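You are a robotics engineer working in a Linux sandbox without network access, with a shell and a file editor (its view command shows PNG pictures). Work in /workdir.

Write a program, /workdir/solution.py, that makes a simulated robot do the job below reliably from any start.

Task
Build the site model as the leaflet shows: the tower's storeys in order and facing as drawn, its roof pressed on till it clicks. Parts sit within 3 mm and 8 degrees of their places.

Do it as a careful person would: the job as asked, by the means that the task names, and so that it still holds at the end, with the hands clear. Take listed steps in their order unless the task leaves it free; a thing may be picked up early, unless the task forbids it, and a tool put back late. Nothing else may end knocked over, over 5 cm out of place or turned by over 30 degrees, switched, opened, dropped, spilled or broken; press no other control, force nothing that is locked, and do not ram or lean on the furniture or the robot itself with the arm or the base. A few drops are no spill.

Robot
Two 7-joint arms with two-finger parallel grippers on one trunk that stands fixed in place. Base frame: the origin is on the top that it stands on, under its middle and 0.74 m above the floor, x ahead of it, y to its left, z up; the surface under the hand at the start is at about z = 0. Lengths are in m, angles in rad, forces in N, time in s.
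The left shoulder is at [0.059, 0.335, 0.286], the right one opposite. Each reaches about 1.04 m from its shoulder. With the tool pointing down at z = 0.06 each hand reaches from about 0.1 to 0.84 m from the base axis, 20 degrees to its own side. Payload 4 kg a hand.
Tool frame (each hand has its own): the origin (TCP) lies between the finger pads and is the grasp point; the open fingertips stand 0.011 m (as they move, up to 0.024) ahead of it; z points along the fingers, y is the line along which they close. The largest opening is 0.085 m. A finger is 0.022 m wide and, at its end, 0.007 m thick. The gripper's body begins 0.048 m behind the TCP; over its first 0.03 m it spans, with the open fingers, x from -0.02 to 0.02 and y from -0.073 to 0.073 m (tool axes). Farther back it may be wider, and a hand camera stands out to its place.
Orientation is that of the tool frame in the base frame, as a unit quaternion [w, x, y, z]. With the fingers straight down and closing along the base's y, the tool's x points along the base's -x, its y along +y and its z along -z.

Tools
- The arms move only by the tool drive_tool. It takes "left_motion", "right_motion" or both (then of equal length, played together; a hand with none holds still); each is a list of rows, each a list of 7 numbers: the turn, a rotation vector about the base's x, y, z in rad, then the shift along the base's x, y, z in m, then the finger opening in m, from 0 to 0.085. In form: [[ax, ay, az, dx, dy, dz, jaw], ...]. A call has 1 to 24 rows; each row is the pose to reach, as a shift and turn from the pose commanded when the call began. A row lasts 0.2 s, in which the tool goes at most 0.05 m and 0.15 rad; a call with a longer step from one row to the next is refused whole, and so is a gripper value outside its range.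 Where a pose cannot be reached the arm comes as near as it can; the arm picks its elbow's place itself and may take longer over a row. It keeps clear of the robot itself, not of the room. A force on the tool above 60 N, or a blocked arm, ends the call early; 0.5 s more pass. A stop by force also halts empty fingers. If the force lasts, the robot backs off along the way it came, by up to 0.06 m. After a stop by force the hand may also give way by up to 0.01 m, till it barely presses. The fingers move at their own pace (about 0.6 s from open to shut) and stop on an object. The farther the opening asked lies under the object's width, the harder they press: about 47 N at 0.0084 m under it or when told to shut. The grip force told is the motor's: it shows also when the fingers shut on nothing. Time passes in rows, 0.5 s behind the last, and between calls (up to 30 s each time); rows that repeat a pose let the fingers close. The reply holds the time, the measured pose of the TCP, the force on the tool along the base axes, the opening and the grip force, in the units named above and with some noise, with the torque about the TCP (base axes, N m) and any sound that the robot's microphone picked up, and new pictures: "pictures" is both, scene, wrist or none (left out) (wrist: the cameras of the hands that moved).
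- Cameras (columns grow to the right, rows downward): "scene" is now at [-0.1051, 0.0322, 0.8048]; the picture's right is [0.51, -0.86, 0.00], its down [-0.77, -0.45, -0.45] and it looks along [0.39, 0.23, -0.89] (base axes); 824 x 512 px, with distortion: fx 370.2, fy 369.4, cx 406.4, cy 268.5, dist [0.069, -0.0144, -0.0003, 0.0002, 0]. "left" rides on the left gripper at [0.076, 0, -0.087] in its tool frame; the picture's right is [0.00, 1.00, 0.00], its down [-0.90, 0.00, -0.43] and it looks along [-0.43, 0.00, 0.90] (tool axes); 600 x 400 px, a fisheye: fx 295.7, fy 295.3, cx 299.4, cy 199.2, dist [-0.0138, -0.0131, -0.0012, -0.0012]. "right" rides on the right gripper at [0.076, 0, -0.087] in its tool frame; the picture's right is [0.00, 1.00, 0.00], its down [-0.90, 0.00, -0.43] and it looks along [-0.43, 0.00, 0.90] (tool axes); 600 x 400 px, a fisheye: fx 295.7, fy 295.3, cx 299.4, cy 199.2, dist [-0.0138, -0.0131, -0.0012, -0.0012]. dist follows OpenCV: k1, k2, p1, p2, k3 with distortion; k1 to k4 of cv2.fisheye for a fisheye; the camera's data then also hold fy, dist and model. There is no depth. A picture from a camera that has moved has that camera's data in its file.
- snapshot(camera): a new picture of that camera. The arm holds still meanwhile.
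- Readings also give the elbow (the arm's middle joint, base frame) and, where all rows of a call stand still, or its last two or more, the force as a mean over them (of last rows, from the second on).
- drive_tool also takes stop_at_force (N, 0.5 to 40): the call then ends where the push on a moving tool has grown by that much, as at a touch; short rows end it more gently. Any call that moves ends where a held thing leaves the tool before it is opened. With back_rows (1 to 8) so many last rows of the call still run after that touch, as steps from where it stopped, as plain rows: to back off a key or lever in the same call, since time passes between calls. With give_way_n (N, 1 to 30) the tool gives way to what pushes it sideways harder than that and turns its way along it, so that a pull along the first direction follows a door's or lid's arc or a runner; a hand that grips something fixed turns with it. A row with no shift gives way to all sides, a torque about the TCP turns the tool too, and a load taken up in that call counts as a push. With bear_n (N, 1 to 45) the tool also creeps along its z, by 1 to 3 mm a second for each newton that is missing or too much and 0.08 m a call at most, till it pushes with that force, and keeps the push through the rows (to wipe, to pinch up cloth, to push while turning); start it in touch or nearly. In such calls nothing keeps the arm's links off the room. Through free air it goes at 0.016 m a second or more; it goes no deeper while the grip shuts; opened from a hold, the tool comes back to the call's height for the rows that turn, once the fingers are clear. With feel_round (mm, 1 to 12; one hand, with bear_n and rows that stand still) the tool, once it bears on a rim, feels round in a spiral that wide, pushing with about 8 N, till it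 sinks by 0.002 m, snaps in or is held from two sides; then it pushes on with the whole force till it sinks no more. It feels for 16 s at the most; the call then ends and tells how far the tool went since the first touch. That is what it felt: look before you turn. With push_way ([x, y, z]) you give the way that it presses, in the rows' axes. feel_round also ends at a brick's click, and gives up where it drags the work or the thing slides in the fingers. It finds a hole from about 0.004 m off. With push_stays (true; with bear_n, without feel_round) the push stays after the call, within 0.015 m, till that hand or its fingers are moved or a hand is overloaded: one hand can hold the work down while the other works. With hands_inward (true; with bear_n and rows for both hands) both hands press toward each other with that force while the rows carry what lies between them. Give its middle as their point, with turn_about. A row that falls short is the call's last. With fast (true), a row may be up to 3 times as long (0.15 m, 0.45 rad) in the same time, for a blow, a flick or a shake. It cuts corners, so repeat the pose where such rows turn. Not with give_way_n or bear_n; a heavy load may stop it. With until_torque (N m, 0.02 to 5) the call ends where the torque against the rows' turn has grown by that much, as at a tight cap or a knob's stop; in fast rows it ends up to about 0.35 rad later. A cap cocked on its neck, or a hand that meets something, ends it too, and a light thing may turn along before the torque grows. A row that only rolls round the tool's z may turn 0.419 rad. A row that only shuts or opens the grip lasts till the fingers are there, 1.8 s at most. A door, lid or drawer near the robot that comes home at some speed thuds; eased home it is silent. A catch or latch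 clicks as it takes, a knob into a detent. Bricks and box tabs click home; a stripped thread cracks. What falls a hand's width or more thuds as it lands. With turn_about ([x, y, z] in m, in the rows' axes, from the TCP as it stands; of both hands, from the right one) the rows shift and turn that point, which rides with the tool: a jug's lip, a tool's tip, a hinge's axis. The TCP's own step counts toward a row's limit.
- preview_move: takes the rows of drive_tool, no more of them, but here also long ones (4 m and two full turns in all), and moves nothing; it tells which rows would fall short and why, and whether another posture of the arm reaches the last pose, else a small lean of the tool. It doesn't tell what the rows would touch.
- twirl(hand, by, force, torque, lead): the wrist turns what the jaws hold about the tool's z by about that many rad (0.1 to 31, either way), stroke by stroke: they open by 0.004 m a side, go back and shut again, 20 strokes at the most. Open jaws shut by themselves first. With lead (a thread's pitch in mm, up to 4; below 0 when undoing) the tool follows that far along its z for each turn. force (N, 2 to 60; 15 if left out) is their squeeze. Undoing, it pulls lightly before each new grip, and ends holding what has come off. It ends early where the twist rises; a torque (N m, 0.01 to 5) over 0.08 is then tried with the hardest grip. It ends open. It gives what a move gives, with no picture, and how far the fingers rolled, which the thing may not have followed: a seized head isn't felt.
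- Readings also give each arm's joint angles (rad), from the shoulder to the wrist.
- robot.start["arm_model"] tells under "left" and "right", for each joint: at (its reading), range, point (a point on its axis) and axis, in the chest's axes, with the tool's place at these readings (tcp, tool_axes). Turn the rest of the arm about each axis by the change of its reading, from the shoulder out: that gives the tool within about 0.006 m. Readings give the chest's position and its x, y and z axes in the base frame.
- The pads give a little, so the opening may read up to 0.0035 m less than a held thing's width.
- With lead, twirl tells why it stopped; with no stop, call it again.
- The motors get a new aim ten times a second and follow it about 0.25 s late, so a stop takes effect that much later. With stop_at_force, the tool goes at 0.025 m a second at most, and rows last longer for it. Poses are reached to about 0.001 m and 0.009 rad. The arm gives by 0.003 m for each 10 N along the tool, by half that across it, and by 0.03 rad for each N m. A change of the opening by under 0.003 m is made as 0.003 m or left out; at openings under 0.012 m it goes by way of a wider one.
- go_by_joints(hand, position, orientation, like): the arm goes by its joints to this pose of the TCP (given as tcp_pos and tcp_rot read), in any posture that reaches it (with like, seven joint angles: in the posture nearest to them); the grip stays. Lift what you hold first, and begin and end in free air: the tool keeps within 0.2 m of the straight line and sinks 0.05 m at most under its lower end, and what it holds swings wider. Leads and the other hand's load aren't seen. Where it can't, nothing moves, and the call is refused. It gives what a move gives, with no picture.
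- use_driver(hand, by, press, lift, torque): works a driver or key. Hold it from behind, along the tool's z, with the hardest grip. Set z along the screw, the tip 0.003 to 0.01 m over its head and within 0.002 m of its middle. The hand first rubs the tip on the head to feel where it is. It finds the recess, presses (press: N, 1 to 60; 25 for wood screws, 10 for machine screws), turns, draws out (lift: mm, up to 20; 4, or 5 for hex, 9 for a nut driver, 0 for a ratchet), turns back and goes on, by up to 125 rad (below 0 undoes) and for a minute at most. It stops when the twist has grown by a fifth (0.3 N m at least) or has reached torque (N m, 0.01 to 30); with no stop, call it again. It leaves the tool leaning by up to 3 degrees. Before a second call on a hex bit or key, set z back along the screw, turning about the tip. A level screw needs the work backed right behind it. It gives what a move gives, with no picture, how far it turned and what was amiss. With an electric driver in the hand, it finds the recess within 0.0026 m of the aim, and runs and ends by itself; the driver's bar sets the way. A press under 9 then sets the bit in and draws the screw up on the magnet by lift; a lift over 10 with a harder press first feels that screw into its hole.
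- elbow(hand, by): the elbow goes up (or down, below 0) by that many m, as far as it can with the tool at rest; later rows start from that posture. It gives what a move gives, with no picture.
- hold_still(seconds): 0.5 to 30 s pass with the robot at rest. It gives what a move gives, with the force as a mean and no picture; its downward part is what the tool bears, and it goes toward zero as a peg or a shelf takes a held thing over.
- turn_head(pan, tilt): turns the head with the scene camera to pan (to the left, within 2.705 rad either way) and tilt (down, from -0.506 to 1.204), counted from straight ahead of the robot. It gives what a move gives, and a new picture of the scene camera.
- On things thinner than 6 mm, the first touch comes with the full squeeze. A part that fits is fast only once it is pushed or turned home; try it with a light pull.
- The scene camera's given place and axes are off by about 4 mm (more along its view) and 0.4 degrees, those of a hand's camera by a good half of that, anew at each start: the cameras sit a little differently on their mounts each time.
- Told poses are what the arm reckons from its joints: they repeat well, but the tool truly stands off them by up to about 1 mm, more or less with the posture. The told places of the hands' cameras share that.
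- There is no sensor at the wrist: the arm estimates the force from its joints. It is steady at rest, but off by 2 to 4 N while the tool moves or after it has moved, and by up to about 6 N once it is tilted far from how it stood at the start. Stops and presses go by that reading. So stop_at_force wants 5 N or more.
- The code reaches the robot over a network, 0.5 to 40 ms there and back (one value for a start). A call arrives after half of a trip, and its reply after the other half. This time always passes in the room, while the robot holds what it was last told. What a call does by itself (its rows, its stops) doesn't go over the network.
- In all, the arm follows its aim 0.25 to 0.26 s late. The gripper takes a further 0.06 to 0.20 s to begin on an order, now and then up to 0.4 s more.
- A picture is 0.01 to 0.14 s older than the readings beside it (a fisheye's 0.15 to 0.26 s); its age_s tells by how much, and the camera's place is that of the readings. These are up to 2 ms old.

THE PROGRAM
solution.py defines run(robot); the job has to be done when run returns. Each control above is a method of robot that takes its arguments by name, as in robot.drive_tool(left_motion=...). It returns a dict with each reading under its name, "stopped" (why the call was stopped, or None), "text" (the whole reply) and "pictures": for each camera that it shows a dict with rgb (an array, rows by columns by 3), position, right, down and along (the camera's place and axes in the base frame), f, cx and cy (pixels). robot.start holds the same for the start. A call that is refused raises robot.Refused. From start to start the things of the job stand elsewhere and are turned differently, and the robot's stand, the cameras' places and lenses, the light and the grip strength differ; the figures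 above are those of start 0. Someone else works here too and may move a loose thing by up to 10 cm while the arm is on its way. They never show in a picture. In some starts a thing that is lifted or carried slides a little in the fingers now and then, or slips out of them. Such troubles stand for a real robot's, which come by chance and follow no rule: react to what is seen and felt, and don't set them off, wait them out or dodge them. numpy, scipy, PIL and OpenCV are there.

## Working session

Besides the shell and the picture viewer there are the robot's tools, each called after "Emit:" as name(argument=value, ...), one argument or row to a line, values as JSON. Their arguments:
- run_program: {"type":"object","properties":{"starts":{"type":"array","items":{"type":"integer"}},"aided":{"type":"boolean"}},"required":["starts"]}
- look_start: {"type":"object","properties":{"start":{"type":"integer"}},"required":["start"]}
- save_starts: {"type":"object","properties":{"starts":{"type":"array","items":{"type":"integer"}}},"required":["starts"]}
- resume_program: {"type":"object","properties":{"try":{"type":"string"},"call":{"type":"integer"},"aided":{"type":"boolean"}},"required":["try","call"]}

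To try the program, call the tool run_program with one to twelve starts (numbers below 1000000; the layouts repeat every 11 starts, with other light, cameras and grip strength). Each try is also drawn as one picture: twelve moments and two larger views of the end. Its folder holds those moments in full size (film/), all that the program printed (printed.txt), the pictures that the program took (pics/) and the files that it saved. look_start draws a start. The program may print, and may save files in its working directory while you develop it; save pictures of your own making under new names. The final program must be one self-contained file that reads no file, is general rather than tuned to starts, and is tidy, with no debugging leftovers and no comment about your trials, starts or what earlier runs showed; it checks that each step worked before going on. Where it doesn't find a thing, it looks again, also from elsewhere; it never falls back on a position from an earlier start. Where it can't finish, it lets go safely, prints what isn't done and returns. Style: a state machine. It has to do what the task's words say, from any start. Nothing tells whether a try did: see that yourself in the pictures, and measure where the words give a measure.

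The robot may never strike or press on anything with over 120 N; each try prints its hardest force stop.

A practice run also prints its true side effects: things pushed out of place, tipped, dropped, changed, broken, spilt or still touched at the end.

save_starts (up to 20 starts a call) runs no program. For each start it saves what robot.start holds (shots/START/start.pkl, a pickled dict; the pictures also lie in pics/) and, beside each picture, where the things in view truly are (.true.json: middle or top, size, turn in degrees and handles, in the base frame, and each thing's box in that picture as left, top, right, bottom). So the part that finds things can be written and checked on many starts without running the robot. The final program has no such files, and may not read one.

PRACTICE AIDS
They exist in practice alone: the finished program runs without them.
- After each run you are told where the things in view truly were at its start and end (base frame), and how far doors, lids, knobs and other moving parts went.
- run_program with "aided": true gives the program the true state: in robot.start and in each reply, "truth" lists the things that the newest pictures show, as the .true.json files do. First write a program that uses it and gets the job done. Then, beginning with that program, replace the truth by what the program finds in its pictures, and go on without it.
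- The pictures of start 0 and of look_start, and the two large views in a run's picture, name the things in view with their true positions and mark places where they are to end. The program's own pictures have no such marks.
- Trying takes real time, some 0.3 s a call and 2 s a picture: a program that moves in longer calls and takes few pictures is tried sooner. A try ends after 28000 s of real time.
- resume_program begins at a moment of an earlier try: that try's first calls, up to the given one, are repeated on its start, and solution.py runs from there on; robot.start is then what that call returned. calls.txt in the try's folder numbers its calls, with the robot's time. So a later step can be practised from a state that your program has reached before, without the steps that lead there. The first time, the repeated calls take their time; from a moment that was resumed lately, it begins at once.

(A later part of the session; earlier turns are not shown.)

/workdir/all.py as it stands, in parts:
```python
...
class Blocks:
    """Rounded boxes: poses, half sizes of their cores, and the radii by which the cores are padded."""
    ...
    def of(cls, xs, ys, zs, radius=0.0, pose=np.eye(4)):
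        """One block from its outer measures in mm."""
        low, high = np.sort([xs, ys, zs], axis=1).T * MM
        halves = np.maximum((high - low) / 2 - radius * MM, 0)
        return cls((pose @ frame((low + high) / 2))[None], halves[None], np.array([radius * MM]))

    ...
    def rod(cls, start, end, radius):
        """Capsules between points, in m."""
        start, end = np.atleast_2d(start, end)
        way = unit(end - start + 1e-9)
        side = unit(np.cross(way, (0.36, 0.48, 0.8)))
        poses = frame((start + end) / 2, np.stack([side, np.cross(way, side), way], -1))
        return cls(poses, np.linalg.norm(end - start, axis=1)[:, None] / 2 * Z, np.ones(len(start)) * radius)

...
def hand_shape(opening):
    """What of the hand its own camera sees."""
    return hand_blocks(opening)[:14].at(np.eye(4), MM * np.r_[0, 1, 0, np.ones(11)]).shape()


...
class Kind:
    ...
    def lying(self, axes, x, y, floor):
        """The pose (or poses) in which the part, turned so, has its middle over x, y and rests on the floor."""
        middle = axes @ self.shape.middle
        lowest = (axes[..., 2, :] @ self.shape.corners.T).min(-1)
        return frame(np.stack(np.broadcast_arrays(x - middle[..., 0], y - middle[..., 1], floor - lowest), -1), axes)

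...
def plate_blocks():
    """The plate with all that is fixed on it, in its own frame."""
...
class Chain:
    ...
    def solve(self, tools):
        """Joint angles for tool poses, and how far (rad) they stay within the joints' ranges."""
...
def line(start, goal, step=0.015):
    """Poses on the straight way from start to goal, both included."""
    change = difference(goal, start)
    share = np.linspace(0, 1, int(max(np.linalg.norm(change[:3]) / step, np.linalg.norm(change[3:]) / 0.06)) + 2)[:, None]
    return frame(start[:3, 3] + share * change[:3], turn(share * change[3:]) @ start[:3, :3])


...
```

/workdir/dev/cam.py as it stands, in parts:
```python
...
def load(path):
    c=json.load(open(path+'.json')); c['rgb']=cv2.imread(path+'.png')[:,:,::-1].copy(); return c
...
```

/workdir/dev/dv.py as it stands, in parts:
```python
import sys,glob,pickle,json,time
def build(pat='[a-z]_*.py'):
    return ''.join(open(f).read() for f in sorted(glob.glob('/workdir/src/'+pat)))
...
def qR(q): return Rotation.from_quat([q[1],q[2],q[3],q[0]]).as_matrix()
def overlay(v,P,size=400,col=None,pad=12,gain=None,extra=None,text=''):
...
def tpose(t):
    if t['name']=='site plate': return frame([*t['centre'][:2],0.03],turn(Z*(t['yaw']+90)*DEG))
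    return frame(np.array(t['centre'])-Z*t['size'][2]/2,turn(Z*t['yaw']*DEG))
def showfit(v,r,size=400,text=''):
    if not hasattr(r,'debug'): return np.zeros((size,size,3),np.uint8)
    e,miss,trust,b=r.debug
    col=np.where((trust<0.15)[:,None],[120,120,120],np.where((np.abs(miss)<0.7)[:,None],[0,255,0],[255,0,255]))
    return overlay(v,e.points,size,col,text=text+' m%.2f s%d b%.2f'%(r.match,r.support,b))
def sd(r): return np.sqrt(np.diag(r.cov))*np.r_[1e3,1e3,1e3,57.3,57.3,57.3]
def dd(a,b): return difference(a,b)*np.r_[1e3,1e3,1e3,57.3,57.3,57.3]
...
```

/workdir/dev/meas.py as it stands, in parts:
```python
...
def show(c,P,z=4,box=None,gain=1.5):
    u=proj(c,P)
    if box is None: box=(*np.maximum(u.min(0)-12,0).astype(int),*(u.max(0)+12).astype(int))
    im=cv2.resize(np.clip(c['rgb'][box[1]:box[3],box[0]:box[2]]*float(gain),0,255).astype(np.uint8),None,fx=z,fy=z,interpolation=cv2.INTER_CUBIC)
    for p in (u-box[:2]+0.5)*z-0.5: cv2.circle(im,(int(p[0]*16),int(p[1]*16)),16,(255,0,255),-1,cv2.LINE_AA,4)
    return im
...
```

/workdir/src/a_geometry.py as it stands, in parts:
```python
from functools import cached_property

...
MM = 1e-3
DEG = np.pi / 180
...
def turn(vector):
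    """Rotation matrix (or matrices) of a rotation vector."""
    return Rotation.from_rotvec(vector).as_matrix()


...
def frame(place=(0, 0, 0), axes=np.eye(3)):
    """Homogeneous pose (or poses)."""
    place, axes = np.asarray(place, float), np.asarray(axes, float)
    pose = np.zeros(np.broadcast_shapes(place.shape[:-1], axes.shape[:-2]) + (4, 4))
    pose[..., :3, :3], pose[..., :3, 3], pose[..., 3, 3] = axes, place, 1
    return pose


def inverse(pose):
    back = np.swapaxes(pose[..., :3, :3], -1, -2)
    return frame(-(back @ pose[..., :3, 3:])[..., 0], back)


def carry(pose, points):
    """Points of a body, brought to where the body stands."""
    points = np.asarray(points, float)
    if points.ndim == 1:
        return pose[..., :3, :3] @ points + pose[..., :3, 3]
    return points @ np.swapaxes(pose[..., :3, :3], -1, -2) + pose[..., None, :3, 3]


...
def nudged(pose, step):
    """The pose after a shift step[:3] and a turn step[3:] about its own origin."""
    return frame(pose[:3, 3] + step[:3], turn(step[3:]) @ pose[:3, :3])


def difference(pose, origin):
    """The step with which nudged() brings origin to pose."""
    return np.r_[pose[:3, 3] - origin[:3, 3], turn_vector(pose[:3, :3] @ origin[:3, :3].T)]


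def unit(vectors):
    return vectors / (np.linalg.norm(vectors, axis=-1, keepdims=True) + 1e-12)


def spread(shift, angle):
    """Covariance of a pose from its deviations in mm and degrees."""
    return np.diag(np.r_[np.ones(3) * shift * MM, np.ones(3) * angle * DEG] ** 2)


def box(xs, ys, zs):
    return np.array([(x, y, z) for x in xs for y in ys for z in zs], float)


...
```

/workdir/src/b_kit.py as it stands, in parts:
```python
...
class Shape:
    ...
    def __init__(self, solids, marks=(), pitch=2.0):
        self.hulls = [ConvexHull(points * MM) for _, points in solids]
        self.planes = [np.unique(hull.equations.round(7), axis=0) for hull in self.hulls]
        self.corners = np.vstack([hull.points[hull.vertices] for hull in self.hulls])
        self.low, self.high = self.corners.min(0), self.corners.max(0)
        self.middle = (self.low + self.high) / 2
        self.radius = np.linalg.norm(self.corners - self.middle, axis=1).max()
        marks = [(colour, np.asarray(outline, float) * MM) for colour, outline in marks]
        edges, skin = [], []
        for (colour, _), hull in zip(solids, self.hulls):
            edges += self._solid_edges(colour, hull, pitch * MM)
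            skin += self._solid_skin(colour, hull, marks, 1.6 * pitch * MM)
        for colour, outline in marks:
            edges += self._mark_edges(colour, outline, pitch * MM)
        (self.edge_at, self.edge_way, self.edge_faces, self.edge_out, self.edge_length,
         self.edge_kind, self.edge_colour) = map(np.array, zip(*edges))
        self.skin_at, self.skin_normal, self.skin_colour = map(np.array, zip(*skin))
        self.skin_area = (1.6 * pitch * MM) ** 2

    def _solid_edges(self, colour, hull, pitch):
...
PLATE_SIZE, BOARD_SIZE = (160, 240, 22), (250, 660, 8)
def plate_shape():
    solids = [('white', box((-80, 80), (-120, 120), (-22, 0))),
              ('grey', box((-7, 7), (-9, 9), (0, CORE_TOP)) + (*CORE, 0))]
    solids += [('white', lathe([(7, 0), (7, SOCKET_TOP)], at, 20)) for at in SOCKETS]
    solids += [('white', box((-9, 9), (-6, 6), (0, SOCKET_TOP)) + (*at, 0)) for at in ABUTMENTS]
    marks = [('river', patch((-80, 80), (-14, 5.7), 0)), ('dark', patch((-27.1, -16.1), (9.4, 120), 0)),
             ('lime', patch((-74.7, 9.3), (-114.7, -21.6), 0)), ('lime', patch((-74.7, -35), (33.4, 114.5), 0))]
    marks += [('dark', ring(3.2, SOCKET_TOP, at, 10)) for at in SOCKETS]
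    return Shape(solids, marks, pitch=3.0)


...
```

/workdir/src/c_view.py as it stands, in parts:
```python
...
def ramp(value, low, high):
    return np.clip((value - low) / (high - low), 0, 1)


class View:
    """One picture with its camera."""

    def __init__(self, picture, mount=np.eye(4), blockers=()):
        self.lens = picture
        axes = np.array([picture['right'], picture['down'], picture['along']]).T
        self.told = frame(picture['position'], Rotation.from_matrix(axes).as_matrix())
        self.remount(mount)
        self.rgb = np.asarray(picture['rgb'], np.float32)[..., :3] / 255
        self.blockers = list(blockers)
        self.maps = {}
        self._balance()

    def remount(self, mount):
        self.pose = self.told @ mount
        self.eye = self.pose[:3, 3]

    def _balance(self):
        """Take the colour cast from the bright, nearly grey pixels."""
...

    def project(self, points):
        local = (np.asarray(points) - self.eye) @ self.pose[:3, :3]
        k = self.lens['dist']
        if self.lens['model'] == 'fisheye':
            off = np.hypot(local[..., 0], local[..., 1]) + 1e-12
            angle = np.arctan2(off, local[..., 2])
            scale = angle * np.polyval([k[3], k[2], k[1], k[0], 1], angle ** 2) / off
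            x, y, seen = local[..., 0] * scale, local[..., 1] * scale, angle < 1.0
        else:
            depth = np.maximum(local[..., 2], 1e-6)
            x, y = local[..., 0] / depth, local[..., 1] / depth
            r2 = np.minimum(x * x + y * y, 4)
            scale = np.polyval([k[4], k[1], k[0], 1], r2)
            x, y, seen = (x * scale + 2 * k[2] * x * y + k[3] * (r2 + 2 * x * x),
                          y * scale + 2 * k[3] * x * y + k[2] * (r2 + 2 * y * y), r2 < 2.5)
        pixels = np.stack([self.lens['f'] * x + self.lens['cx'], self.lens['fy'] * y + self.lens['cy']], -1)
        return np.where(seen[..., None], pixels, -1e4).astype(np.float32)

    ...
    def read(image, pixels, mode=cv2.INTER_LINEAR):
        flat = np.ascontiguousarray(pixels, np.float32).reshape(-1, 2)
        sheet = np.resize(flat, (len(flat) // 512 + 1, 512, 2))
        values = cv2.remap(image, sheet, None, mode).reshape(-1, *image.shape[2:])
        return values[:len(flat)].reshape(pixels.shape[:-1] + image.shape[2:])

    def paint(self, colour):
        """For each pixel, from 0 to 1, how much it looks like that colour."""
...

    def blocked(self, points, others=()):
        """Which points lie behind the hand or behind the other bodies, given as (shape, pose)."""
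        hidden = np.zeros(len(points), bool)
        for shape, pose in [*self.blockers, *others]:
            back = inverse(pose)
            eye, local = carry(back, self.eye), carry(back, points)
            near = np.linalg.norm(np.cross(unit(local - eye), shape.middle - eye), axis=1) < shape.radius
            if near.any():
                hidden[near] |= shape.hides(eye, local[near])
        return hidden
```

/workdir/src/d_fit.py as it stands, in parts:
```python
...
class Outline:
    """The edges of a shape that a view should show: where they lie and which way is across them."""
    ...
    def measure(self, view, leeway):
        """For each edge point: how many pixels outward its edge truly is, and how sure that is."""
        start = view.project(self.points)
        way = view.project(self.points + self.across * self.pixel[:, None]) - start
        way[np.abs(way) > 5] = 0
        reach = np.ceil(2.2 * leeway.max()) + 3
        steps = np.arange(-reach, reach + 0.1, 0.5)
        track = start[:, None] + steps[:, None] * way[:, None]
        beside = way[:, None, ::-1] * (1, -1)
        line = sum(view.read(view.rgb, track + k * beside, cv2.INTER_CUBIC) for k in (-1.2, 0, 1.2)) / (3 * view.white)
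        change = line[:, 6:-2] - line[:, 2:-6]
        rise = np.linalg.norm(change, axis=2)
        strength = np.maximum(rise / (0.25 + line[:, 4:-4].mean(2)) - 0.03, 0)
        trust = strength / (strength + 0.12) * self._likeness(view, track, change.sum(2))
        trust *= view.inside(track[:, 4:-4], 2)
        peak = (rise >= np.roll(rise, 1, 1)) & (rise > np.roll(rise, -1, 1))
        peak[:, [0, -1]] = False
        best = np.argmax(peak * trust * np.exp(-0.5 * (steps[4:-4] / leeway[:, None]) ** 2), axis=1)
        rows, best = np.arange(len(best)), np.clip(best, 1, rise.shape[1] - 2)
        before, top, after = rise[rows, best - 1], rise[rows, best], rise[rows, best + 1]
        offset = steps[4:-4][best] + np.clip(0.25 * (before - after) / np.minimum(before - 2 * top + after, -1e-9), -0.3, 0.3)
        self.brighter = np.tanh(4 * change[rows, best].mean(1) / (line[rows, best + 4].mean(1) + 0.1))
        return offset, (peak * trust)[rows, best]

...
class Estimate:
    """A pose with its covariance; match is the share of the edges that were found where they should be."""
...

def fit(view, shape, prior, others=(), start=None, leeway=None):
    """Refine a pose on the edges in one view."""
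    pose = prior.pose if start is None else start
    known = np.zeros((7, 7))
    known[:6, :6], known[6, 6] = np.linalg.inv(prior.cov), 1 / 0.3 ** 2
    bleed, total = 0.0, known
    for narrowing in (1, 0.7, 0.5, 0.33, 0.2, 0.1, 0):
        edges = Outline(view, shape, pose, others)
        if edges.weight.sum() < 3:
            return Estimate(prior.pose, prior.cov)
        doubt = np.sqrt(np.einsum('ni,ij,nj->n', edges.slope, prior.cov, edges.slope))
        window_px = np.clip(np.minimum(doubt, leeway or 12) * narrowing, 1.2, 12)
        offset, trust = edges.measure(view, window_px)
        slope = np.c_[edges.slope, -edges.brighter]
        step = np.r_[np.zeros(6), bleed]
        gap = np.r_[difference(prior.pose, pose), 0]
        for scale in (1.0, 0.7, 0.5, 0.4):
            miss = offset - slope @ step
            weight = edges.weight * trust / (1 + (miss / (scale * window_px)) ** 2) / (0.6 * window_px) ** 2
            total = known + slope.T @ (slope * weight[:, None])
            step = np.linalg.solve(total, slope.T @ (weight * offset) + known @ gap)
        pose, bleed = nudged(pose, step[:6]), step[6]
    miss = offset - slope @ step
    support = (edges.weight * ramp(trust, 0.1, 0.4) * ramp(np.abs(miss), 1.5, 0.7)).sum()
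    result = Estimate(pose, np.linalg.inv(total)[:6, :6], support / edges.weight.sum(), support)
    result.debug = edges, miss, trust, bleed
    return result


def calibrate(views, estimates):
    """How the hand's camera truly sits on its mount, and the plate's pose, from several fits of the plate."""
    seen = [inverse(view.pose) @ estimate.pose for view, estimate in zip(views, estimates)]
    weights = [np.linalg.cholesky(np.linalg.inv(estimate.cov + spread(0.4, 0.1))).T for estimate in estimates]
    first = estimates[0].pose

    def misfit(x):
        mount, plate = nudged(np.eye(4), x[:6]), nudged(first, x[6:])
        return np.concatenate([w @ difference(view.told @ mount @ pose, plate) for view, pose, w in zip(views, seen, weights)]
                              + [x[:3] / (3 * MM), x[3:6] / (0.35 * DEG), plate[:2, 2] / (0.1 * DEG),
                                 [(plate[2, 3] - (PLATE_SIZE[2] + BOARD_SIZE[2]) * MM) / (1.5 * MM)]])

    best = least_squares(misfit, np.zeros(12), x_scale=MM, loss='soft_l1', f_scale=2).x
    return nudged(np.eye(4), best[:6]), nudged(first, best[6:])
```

View /workdir/v/a.png

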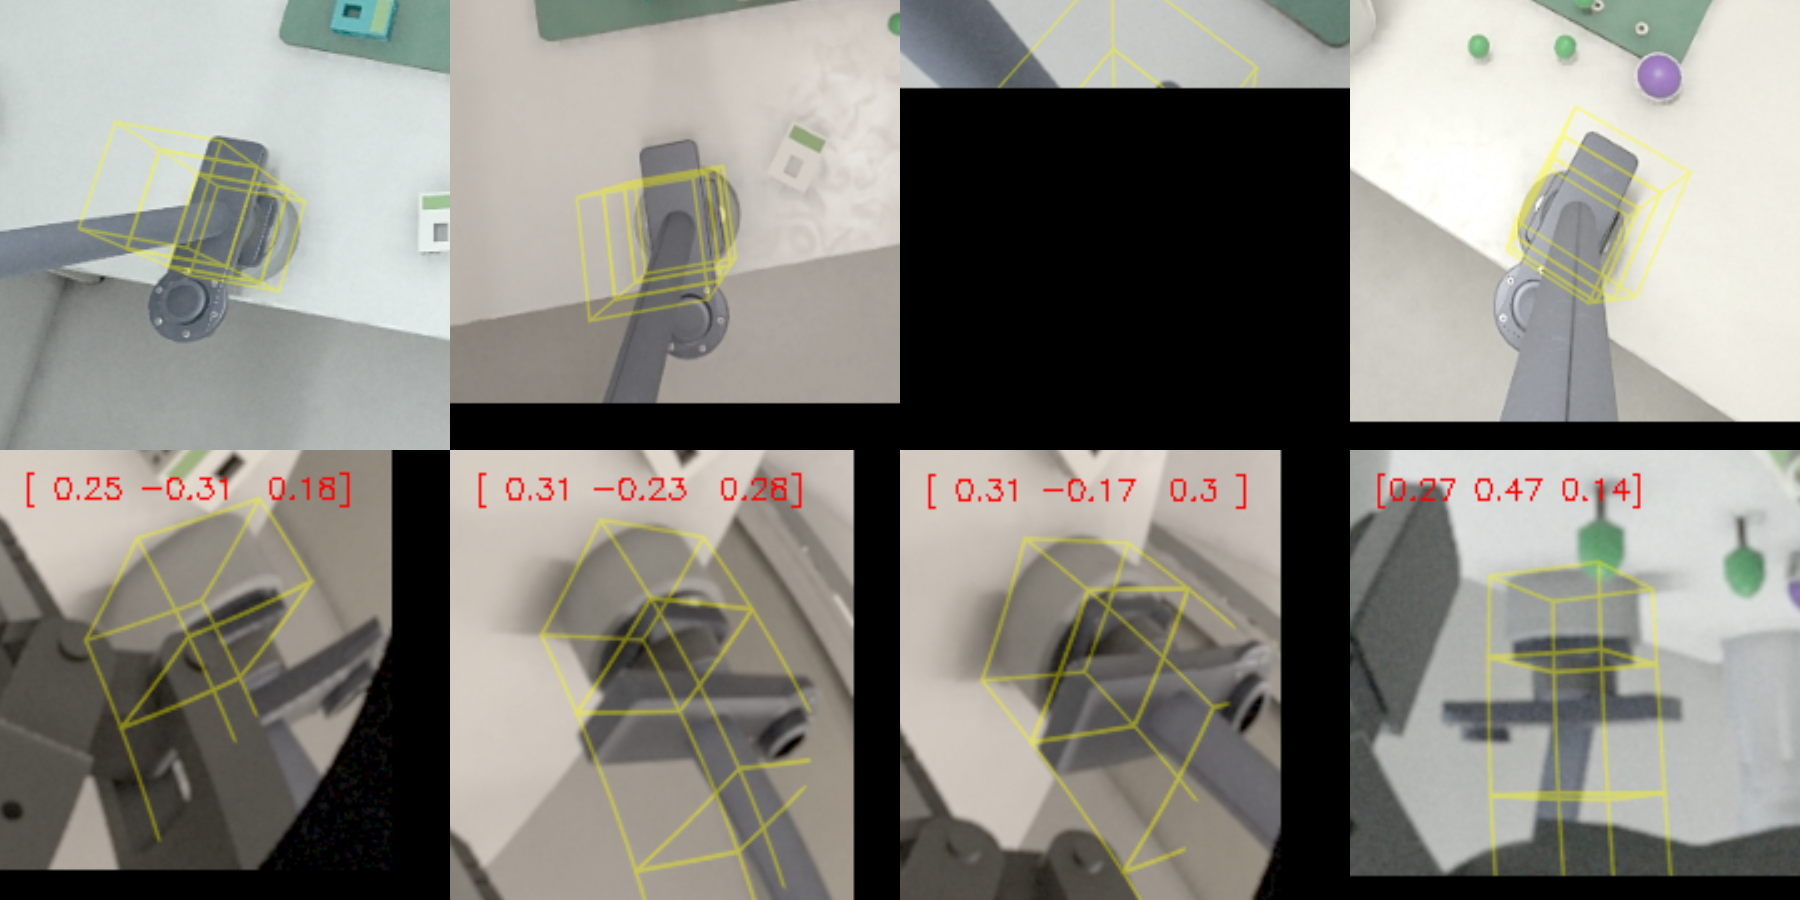

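```bash
cd /workdir; python3 - <<'E'
s=open('src/b_kit.py').read()
s=s.replace("""        self.skin_at, self.skin_normal, self.skin_colour = map(np.array, zip(*skin))
        self.skin_area = (1.6 * pitch * MM) ** 2
""","""        at, normal, colour = map(np.array, zip(*skin))
        bare = ~np.any([((at + 0.2 * MM * normal) @ planes[:, :3].T + planes[:, 3]).max(1) < 0 for planes in self.planes], 0)
        self.skin_at, self.skin_normal, self.skin_colour = at[bare], normal[bare], colour[bare]
""").replace("marks, 1.6 * pitch * MM)","marks, 2 * pitch * MM)")
s=s.replace("""    solids = [('white', box((-80, 80), (-120, 120), (-22, 0))),""","""    solids = [('white', box((-80, 80), (-120, 120), (-0.2, 0))),""")
open('src/b_kit.py','w').write(s)

s=open('src/c_view.py').read()
s=s.replace("""    def __init__(self, picture, mount=np.eye(4), blockers=()):""","""    def __init__(self, picture, mount=np.eye(4), hand=None):""")
s=s.replace("""        self.blockers = list(blockers)
""","""        self.blockers = [hand] if hand else []
""")
s=s.replace("""        self.eye = self.pose[:3, 3]
""","""        self.eye = self.pose[:3, 3]
        self.maps = {}
""").replace("        self.maps = {}\n        self._balance()","        self._balance()")
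s=s.replace("""    def project(self, points):""","""    def project(self, points, widest=1.0):""").replace("angle < 1.0","angle < widest")
s=s.replace("""    def blocked(self, points, others=()):""","""    def free(self):
        \"\"\"1 where the picture shows the room, 0 where it shows the hand.\"\"\"
        if 'free' not in self.maps:
            mask = np.ones(self.hue.shape, np.float32)
            for shape, pose in self.blockers:
                for hull in shape.hulls:
                    pixels = self.project(carry(pose, hull.points[hull.vertices]), widest=1.6)
                    pixels = pixels[pixels[:, 0] > -5e3]
                    if len(pixels) > 2:
                        cv2.fillConvexPoly(mask, cv2.convexHull(pixels.astype(np.int32)), 0)
            self.maps['free'] = cv2.erode(mask, np.ones((5, 5)))
        return self.maps['free']

    def evidence(self, colour):
        \"\"\"For each pixel, how much it speaks for (above 0) or against a surface of that colour lying there.\"\"\"
        if (colour, 'evidence') not in self.maps:
            gain, doubt = {'white': (0.75, 0.6), 'grey': (0.5, 0.4), 'dark': (1.4, 0.3), 'hole': (1.2, 0.2),
                           'brown': (1.2, 0.3), 'lime': (3, 1)}.get(colour, (2, 1))
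            self.maps[colour, 'evidence'] = (gain * self.paint(colour) - doubt) * self.free()
        return self.maps[colour, 'evidence']

    def blocked(self, points, others=()):""")
open('src/c_view.py','w').write(s)

s=open('src/d_fit.py').read()
a=s.index("def fit("); b=s.index("def calibrate")
s=s[:a]+'''def fit(views, shape, prior, others=()):
    """Refine a pose on the edges that the views show."""
    known = np.zeros((7, 7))
    known[:6, :6], known[6, 6] = np.linalg.inv(prior.cov), 1 / 0.3 ** 2
    pose, bleed = prior.pose, 0.0
    for narrowing in (1, 0.7, 0.45, 0.3, 0.15, 0):
        found = []
        for view in views:
            edges = Outline(view, shape, pose, others)
            if edges.weight.sum() > 2:
                doubt = np.sqrt(np.einsum('ni,ij,nj->n', edges.slope, prior.cov, edges.slope))
                leeway = np.maximum(np.minimum(doubt, 12) * narrowing, 1.2)
                offset, trust, brighter = edges.measure(view, leeway)
                found.append((offset, trust, leeway, edges.weight, np.c_[edges.slope, -brighter]))
        if not found:
            return Estimate(prior.pose, prior.cov)
        offset, trust, leeway, length, slope = map(np.concatenate, zip(*found))
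        step, pull = np.r_[np.zeros(6), bleed], known @ np.r_[difference(prior.pose, pose), 0]
        for scale in (1.0, 0.7, 0.5, 0.4):
            weight = length * trust / (1 + ((offset - slope @ step) / (scale * leeway)) ** 2) / (0.6 * leeway) ** 2
            total = known + slope.T @ (slope * weight[:, None])
            step = np.linalg.solve(total, slope.T @ (weight * offset) + pull)
        pose, bleed = nudged(pose, step[:6]), step[6]
    support = (length * ramp(trust, 0.1, 0.4) * ramp(np.abs(offset - slope @ step), 1.5, 0.7)).sum()
    return Estimate(pose, np.linalg.inv(total)[:6, :6], support / length.sum(), support)


def fill(views, shape, poses):
    """For each pose, how well the colours of the shape's visible faces agree with the views (1 is perfect)."""
    stride = slice(None, None, max(1, len(shape.skin_at) // 500))
    at, normals, colours = shape.skin_at[stride], shape.skin_normal[stride], shape.skin_colour[stride]
    agreed, best = np.zeros(len(poses)), np.zeros(len(poses))
    for view in views:
        facing = np.maximum(unit(carry(inverse(poses), view.eye) - shape.middle) @ normals.T, 0)
        for colour in set(colours):
            rows, columns = np.nonzero(facing * (colours == colour) > 0.1)
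            pixels = view.project(carry(poses, at[colours == colour])[rows, np.cumsum(colours == colour)[columns] - 1])
            agreed += np.bincount(rows, facing[rows, columns] * view.read(view.evidence(colour), pixels), len(poses))
            best += np.bincount(rows, facing[rows, columns] * view.read(view.free(), pixels), len(poses)) * {
                'white': 0.15, 'grey': 0.1, 'dark': 0.5, 'hole': 0.5, 'lime': 2}.get(colour, 1)
    return agreed, best


'''+s[b:]
s=s.replace("""        self.brighter = np.tanh(4 * change[rows, best].mean(1) / (line[rows, best + 4].mean(1) + 0.1))
        return offset, (peak * trust)[rows, best]""","""        brighter = np.tanh(4 * change[rows, best].mean(1) / (line[rows, best + 4].mean(1) + 0.1))
        return offset, (peak * trust)[rows, best], brighter""")
open('src/d_fit.py','w').write(s)

s=open('dev/dv.py').read()
a=s.index("def showfit"); b=s.index("def sd(")
s=s[:a]+'''def showfit(v,shape,r,size=400,text='',others=()):
    e=Outline(v,shape,r.pose,others)
    if len(e.points)<3: return np.zeros((size,size,3),np.uint8)
    miss,trust,_=e.measure(v,np.full(len(e.points),1.2))
    col=np.where((trust<0.15)[:,None],[120,120,120],np.where((np.abs(miss)<0.7)[:,None],[0,255,0],np.where((miss>0)[:,None],[255,0,255],[0,200,255])))
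    return overlay(v,e.points,size,col,text=text+' m%.2f s%d'%(r.match,r.support))
'''+s[b:]
s+='''
NAME={'orange storey block':'orange storey','white storey block':'white storey','teal storey block':'teal storey','blue storey block':'blue storey','market hall':'hall','planetarium dome':'dome','foot bridge':'bridge','model tree':'tree','tower roof':'roof'}
def layout(s):
    T={}
    for c in ('scene','left','right'):
        for t in json.load(open(f'/workdir/shots/{s}/pics/000_{c}.true.json'))['things']: T[(t['name'],tuple(t['centre']))]=t
    return list(T.values())
'''
s=s.replace("'[a-z]_*.py'","'[a-y]_*.py'")
open('dev/dv.py','w').write(s)
E
cat > src/i_find.py <<'E'


# ------------------------------------------------------------------ finding things

def spots(views, colour, xs, ys, z, size):
    """Places on a level at which the views show a patch of a colour, the clearest first."""
    cell = 0.004
    grid = np.stack(np.meshgrid(np.arange(*xs, cell), np.arange(*ys, cell), [z], indexing='ij'), -1)[:, :, 0]
    shares = []
    for view in views:
        pixels = view.project(grid)
        share = cv2.GaussianBlur(view.read(view.paint(colour) * view.free(), pixels), (0, 0), 0.3 * size / cell)
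        shares.append(share)
    shares = np.sort(shares, axis=0)[::-1][:3]
    share = shares.mean(0).astype(np.float32)
    reach = int(size / cell) | 1
    peaks = (share == cv2.dilate(share, np.ones((reach, reach)))) & (shares[0] > 0.2)
    return grid[peaks][np.argsort(-share[peaks])]


def best_fits(views, shape, poses, covs, others=(), count=3, apart=0.25):
    """Fit the shape from the few poses whose colours agree best with the views; the best fit comes first."""
    agreed, _ = fill(views, shape, poses)
    fits, open_ = [], agreed > 0.6 * agreed.max()
    while open_.any() and len(fits) < count:
        k = np.argmax(np.where(open_, agreed, -np.inf))
        estimate = fit(views, shape, Estimate(poses[k], covs[k]), others)
        fits.append(rated(views, shape, estimate))
        open_ &= ((np.linalg.norm(poses[:, :3, :3] - poses[k, :3, :3], axis=(1, 2)) > apart)
                  | (np.abs(poses[:, 2, 3] - poses[k, 2, 3]) > 4 * MM))
    return fits


def rated(views, shape, estimate):
    agreed, possible = fill(views, shape, estimate.pose[None])
    estimate.agreed, estimate.colour = agreed[0], agreed[0] / max(possible[0], 1e-9)
    return estimate


def best_of(fits):
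    """The fit that explains the most colour and has its edges in the right places."""
    most = max([estimate.agreed for estimate in fits] + [1e-9])
    return max(fits, key=lambda estimate: estimate.match + 0.6 * estimate.agreed / most, default=None)


def find_plate(views, shape, others=()):
    """The plate, wherever the views show it, or None."""
    top = (PLATE_SIZE[2] + BOARD_SIZE[2]) * MM
    fits = []
    for spot in spots(views, 'river', (-0.1, 0.8), (-0.8, 0.8), top, 0.1)[:5]:
        bearings = turn(np.arange(0, 360, 10)[:, None] * DEG * Z)
        offsets = box(np.arange(-60, 61, 10), (-6, 4, 14), (0,)) * MM
        poses = frame(spot + offsets @ np.swapaxes(bearings, 1, 2), bearings[:, None]).reshape(-1, 4, 4)
        covs = np.broadcast_to(spread((8, 8, 4), (0.7, 0.7, 4)), (len(poses), 6, 6))
        fits += best_fits(views, shape, poses, covs, others, count=1)
    best = best_of(fits)
    return best if best and best.match > 0.3 and best.colour > 0.3 and best.support > 30 else None


class Bench:
    """The table with the board and the plate on it, and what stands around them."""

    LEAN = 28 * DEG
    STRIPS = np.arange(-0.5, 0.51, 0.1)

    def __init__(self, plate):
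        self.plate = plate
        self.board = plate.pose @ frame(np.array([37, 0, -PLATE_SIZE[2]]) * MM)
        self.feet = np.full(len(self.STRIPS), BOARD_SIZE[0] / 2 * MM + 0.025)

    @property
    def table(self):
        return self.board[2, 3] - BOARD_SIZE[2] * MM

    def _leaflet_frames(self, feet, strip):
        return self.board @ frame(np.c_[feet, np.full(len(feet), strip), np.full(len(feet), -BOARD_SIZE[2] * MM)],
                                  turn(Y * self.LEAN))

    def measure_leaflets(self, views):
        """Find, strip by strip, at which distance the print on the leaning leaflets agrees between the views."""
        feet = BOARD_SIZE[0] / 2 * MM + np.arange(0.01, 0.16, 0.002)
        sheet = box((0,), np.linspace(-0.05, 0.05, 26), np.linspace(0.01, 0.17, 36))
        prints = [cv2.GaussianBlur(view.rgb.min(2), (0, 0), 1.5) - cv2.GaussianBlur(view.rgb.min(2), (0, 0), 8)
                  for view in views]
        found = np.full(len(self.STRIPS), np.inf)
        for k, strip in enumerate(self.STRIPS):
            points = carry(self._leaflet_frames(feet, strip), sheet)
            pixels = [view.project(points) for view in views]
            seen = [view.read(view.free(), at) for view, at in zip(views, pixels)]
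            ink = [view.read(image, at) for view, image, at in zip(views, prints, pixels)]
            agreement, weight = np.zeros(len(feet)), 0.0
            for a, b in combinations(range(len(views)), 2):
                both = seen[a] * seen[b]
                if both.mean() > 0.3:
                    agreement += both.mean() * (both * ink[a] * ink[b]).sum(1) / np.sqrt(
                        (both * ink[a] ** 2).sum(1) * (both * ink[b] ** 2).sum(1) + 1e-6)
                    weight += both.mean()
            if weight and agreement.max() / weight > 0.4:
                found[k] = feet[np.argmax(agreement)]
        if np.isfinite(found).any():
            self.feet = np.where(np.isfinite(found), found, found.min())

    def open_ground(self, point):
        """Whether a part could lie there: not in a leaflet's picture, nor beyond the trays."""
        x, y, _ = carry(inverse(self.board), point)
        return abs(y) < 0.56 and x < self.feet[np.argmin(np.abs(self.STRIPS - y))]

    def supports(self, point):
        """What a part near a point may rest on: (its lean, the height of its lowest point, whether that is sure)."""
        level = np.eye(3)
        on_plate = (np.abs(carry(inverse(self.plate.pose), point)[:2]) - np.array(PLATE_SIZE[:2]) / 2 * MM).max()
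        local = carry(inverse(self.board), point)[:2]
        beyond = np.abs(local) - np.array(BOARD_SIZE[:2]) / 2 * MM
        options = [(level, self.plate.pose[2, 3] + 3 * MM, False)] if on_plate < 0.012 else []
        if on_plate > -0.02 and beyond.max() < 0.015:
            options.append((level, self.board[2, 3], True))
        if on_plate > -0.02 and beyond.max() > -0.015:
            options.append((level, self.table, True))
        for k in np.flatnonzero((beyond > -0.015) & (beyond.max() < 0.045) & (on_plate > -0.02)):
            edge = np.cross(Z, self.board[:3, k] * np.sign(local[k]))
            options += [(turn(edge * lean * DEG), self.table, False) for lean in (11, 22)]
        return options

    def small_blocks(self):
        blocks = (Blocks.of((-900, 900), (-1200, 1200), (-100, -BOARD_SIZE[2]))
                  + Blocks.of((-125, 125), (-330, 330), (-BOARD_SIZE[2], 0)))
        for y in (-165, -220, -275):
            blocks += Blocks.of((-105, -90), (y - 8, y + 8), (0, 9.5))
        return blocks.at(self.board) + plate_blocks().at(self.plate.pose)

    def large_blocks(self):
        """The head's mast, the trays, the side walls and the leaflets."""
        blocks = (Blocks.rod(-0.1 * Z, 0.035 * Z, 0.06) + Blocks.of((-115, 78), (-36, 36), (82, 118), 10)
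                  + Blocks.rod(0.1 * Z, np.array([-0.13, 0, 0.85]), 0.032))
        for side in (-1, 1):
            blocks += Blocks.of((-10, 400), (side * 490, side * 760), (-20, 62), 0, self.board)
            blocks += Blocks.of((-600, 600), (side * 765, side * 900), (-20, 1500), 0, self.board)
        for strip, foot in zip(self.STRIPS, self.feet):
            blocks += Blocks.of((-7, 60), (-55, 55), (-30, 312), 0, self._leaflet_frames([foot], strip)[0])
        return blocks


def find_part(views, kind, spot, bench, others, guesses=()):
    """The part of a kind that the views show near a spot, or None. Guesses are estimates to try as well."""
    fits = [rated(views, kind.shape, fit(views, kind.shape, guess, others)) for guess in guesses]
    offsets = box(np.arange(-15, 16, 5), np.arange(-15, 16, 5), (0,)) * MM
    for rests in (kind.rests[:1], kind.rests[1:]):
        poses, covs = [], []
        for rest, (lean, floor, sure) in product(rests, bench.supports(spot)):
            upright = rest[2, 2] > 0.99
            if upright and kind.least_view and lean[2, 2] < 1:
                continue
            bearings = np.arange(0, 360 / len(kind.twins) if upright else 360, 10 if upright else 15)
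            axes = lean @ turn(bearings[:, None] * DEG * Z) @ rest
            poses.append(kind.lying(axes[:, None], *(spot + offsets).T[:2], floor).reshape(-1, 4, 4))
            cov = spread((4, 4, 1), (1, 1, 7)) if sure and upright else spread((4, 4, 3), (7, 7, 8))
            covs.append(np.broadcast_to(cov, (len(poses[-1]), 6, 6)))
        fits += best_fits(views, kind.shape, np.concatenate(poses), np.concatenate(covs), others, count=5)
        best = best_of(fits)
        if best and best.match > 0.66 and best.colour > 0.55:
            break
    return best if best and best.match > 0.42 and best.colour > 0.3 and best.support > 8 else None
E
sed -i 's/^from functools import cached_property$/from functools import cached_property\nfrom itertools import combinations, product/' src/a_geometry.py
cat > /tmp/t.py <<'E'
exec(open('/workdir/dev/dv.py').read())
S=plate_shape()
for d in sorted(glob.glob('/workdir/shots/*'),key=lambda d:int(d[15:])):
    s=pickle.load(open(d+'/start.pkl','rb')); t=time.time()
    V=[]
    for c,p in s['pictures'].items():
        V.append(View(p,hand=None if c=='scene' else (hand_shape(0.085),frame(s[c+'_tcp_pos'],qR(s[c+'_tcp_rot'])))))
    T=[t for t in layout(int(d[15:])%11) if t['name']=='site plate'][0]
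    o=''
    for v in V:
        e=find_plate([v],S)
        o+=' | '+('None' if e is None else '%s m%.2f c%.2f s%d'%(dd(e.pose,tpose(T))[[0,1,2,5]].round(),e.match,e.colour,e.support)).ljust(42)
    print(d[15:],o,round(time.time()-t,1))
E
python3 /tmp/t.py
```

```text
0  | [ 3.  3. -2.  0.] m0.96 c0.84 s201         | [ 1.  2. -3. -0.] m0.94 c0.78 s258         | [-1.  1. -5.  0.] m0.95 c0.81 s272         0.6
1  | [-0.  2. -6. -0.] m0.94 c0.78 s301         | [-1.  4. -1. -0.] m0.94 c0.79 s294         | [-3. -3. -2. -0.] m0.94 c0.82 s243         0.6
2  | None                                       | [-1. -3. -3.  0.] m0.98 c0.93 s75          | None                                       0.2
3  | [-9. -3. -4. -0.] m0.84 c0.61 s252         | [-2. -3. -4. -0.] m0.94 c0.79 s285         | None                                       0.4
4  | [ 3. -4. -7.  0.] m0.96 c0.86 s223         | None                                       | [-1. -1. -3.  0.] m0.97 c0.82 s122         0.3
5  | [ 8.  0. -1. -0.] m0.65 c0.69 s160         | [-0. -2. -2. -0.] m0.94 c0.80 s297         | None                                       0.4
6  | [-3.  1.  0. -0.] m0.92 c0.80 s259         | [-0. -2. -6. -0.] m0.93 c0.80 s280         | None                                       0.4
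7  | [ 9. -4. -0. -0.] m0.57 c0.54 s137         | [ 2.  0. -4. -0.] m0.94 c0.79 s275         | [-2. -3.  2.  0.] m0.98 c0.63 s98          0.5
8  | None                                       | [ 0. -2. -5.  0.] m0.97 c0.87 s173         | None                                       0.2
9  | [ 7.  3. -7. -0.] m0.96 c0.79 s303         | [-4. -1. -1.  0.] m0.96 c0.83 s122         | [-3. -1. -2.  0.] m0.97 c0.80 s135         0.6
10  | [-9.  0. -3.  0.] m0.81 c0.69 s194         | [-1.  1. -4. -0.] m0.94 c0.84 s215         | None                                       0.4
11  | [ 4.  5. -1. -0.] m0.97 c0.87 s228         | [-3. -4. -4. -0.] m0.94 c0.80 s290         | [-4. -2.  0. -0.] m0.95 c0.82 s309         0.6
12  | [ 6.  2. -3. -0.] m0.97 c0.86 s276         | [-3.  3. -3. -0.] m0.94 c0.80 s278         | [ 6. -5. -4.  0.] m0.96 c0.79 s250         0.6
13  | None                                       | [ 1. -3.  0. -0.] m0.97 c0.83 s146         | None                                       0.4
14  | [ 2. -7. -2. -0.] m0.95 c0.81 s283         | None                                       | None                                       0.2
15  | [-4.  3. -7.  0.] m0.87 c0.64 s284         | None                                       | [-5.  1. -1. -0.] m0.99 c0.93 s109         0.3
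16  | [-5.  3. -1.  0.] m0.95 c0.79 s272         | [ 2. -3. -0. -0.] m0.94 c0.81 s290         | [-0. -0. -6. -0.] m0.92 c0.84 s196         0.5
17  | [-2. -7.  4. -0.] m0.96 c0.83 s276         | [ 3. -1. -5. -0.] m0.93 c0.76 s298         | [ 1.  0. -5.  0.] m0.97 c0.84 s210         0.5
18  | None                                       | [ 2. -4. -6.  0.] m0.94 c0.78 s293         | None                                       0.2
19  | None                                       | [-1.  2.  1.  0.] m0.98 c0.86 s91          | [ 2.  2. -4. -0.] m0.97 c0.74 s147         0.3
20  | None                                       | [ 1. -2. -2. -0.] m0.97 c0.89 s125         | None                                       0.4
21  | None                                       | None                                       | None                                       0.2
22  | [ 7. -4. -2. -0.] m0.95 c0.80 s279         | [ 3.  0. -6. -0.] m0.94 c0.79 s289         | [-3. -0. -1. -0.] m0.97 c0.78 s134         0.5
23  | None                                       | [-2. -1. -1. -0.] m0.98 c0.81 s137         | None                                       0.2
24  | [ 3. -8. -3. -0.] m0.50 c0.50 s124         | None                                       | None                                       0.2
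25  | None                                       | [-4.  1. -0. -0.] m0.94 c0.80 s288         | None                                       0.2
26  | [ 4.  3. -6. -0.] m0.95 c0.76 s310         | [ 4.  1. -5. -0.] m0.94 c0.77 s274         | [-4.  1.  0.  0.] m0.94 c0.83 s115         0.5
27  | [ 4.  7. -0.  0.] m0.93 c0.77 s294         | [-1.  3. -1.  0.] m0.93 c0.79 s300         | None                                       0.4
28  | [ 3. -2.  4. -0.] m0.95 c0.75 s303         | [-4.  2. -2.  0.] m0.93 c0.81 s265         | None                                       0.4
29  | [ 7. -5.  0.  0.] m0.84 c0.64 s259         | [ 3.  3. -4.  0.] m0.95 c0.80 s304         | None                                       0.4
30  | [-3.  1.  1. -0.] m0.95 c0.84 s251         | [-1.  1. -3. -0.] m0.96 c0.84 s218         | None                                       0.3
31  | [ 4. -7.  0. -0.] m0.97 c0.82 s312         | [ 1.  1. -4. -0.] m0.94 c0.78 s140         | [ 3. -3. -5.  0.] m0.97 c0.83 s141         0.4
42  | [ 4. -4.  0.  0.] m0.96 c0.80 s319         | [-5. -2. -0.  0.] m0.97 c0.85 s96          | [ 0. -3. -4. -0.] m0.96 c0.81 s290         0.5
53  | None                                       | None                                       | None                                       0.1
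64  | [  1.  -2. -10.  -0.] m0.94 c0.80 s287     | [-3.  3. -3. -0.] m0.96 c0.83 s158         | None                                       0.3
75  | [-10.   1.  -7.  -0.] m0.93 c0.76 s272     | [-6.  3.  5.  0.] m0.97 c0.82 s148         | None                                       0.3
86  | [ 5. -2. -8.  0.] m0.88 c0.81 s251         | [-2. -1. -1. -1.] m0.85 c0.71 s217         | None                                       0.4
97  | [ 5. -4. -4. -0.] m0.95 c0.81 s278         | [ 4. -1. -3. -0.] m0.95 c0.80 s242         | [ 1. -4. -1.  0.] m0.96 c0.72 s133         0.5
108  | [-1.  2.  2. -0.] m0.93 c0.85 s200         | [-4.  1. -3.  0.] m0.91 c0.75 s160         | None                                       0.4
119  | [ 5. -4.  1. -0.] m0.93 c0.69 s303         | [ 2. -1. -6.  0.] m0.94 c0.75 s235         | None                                       0.4
```

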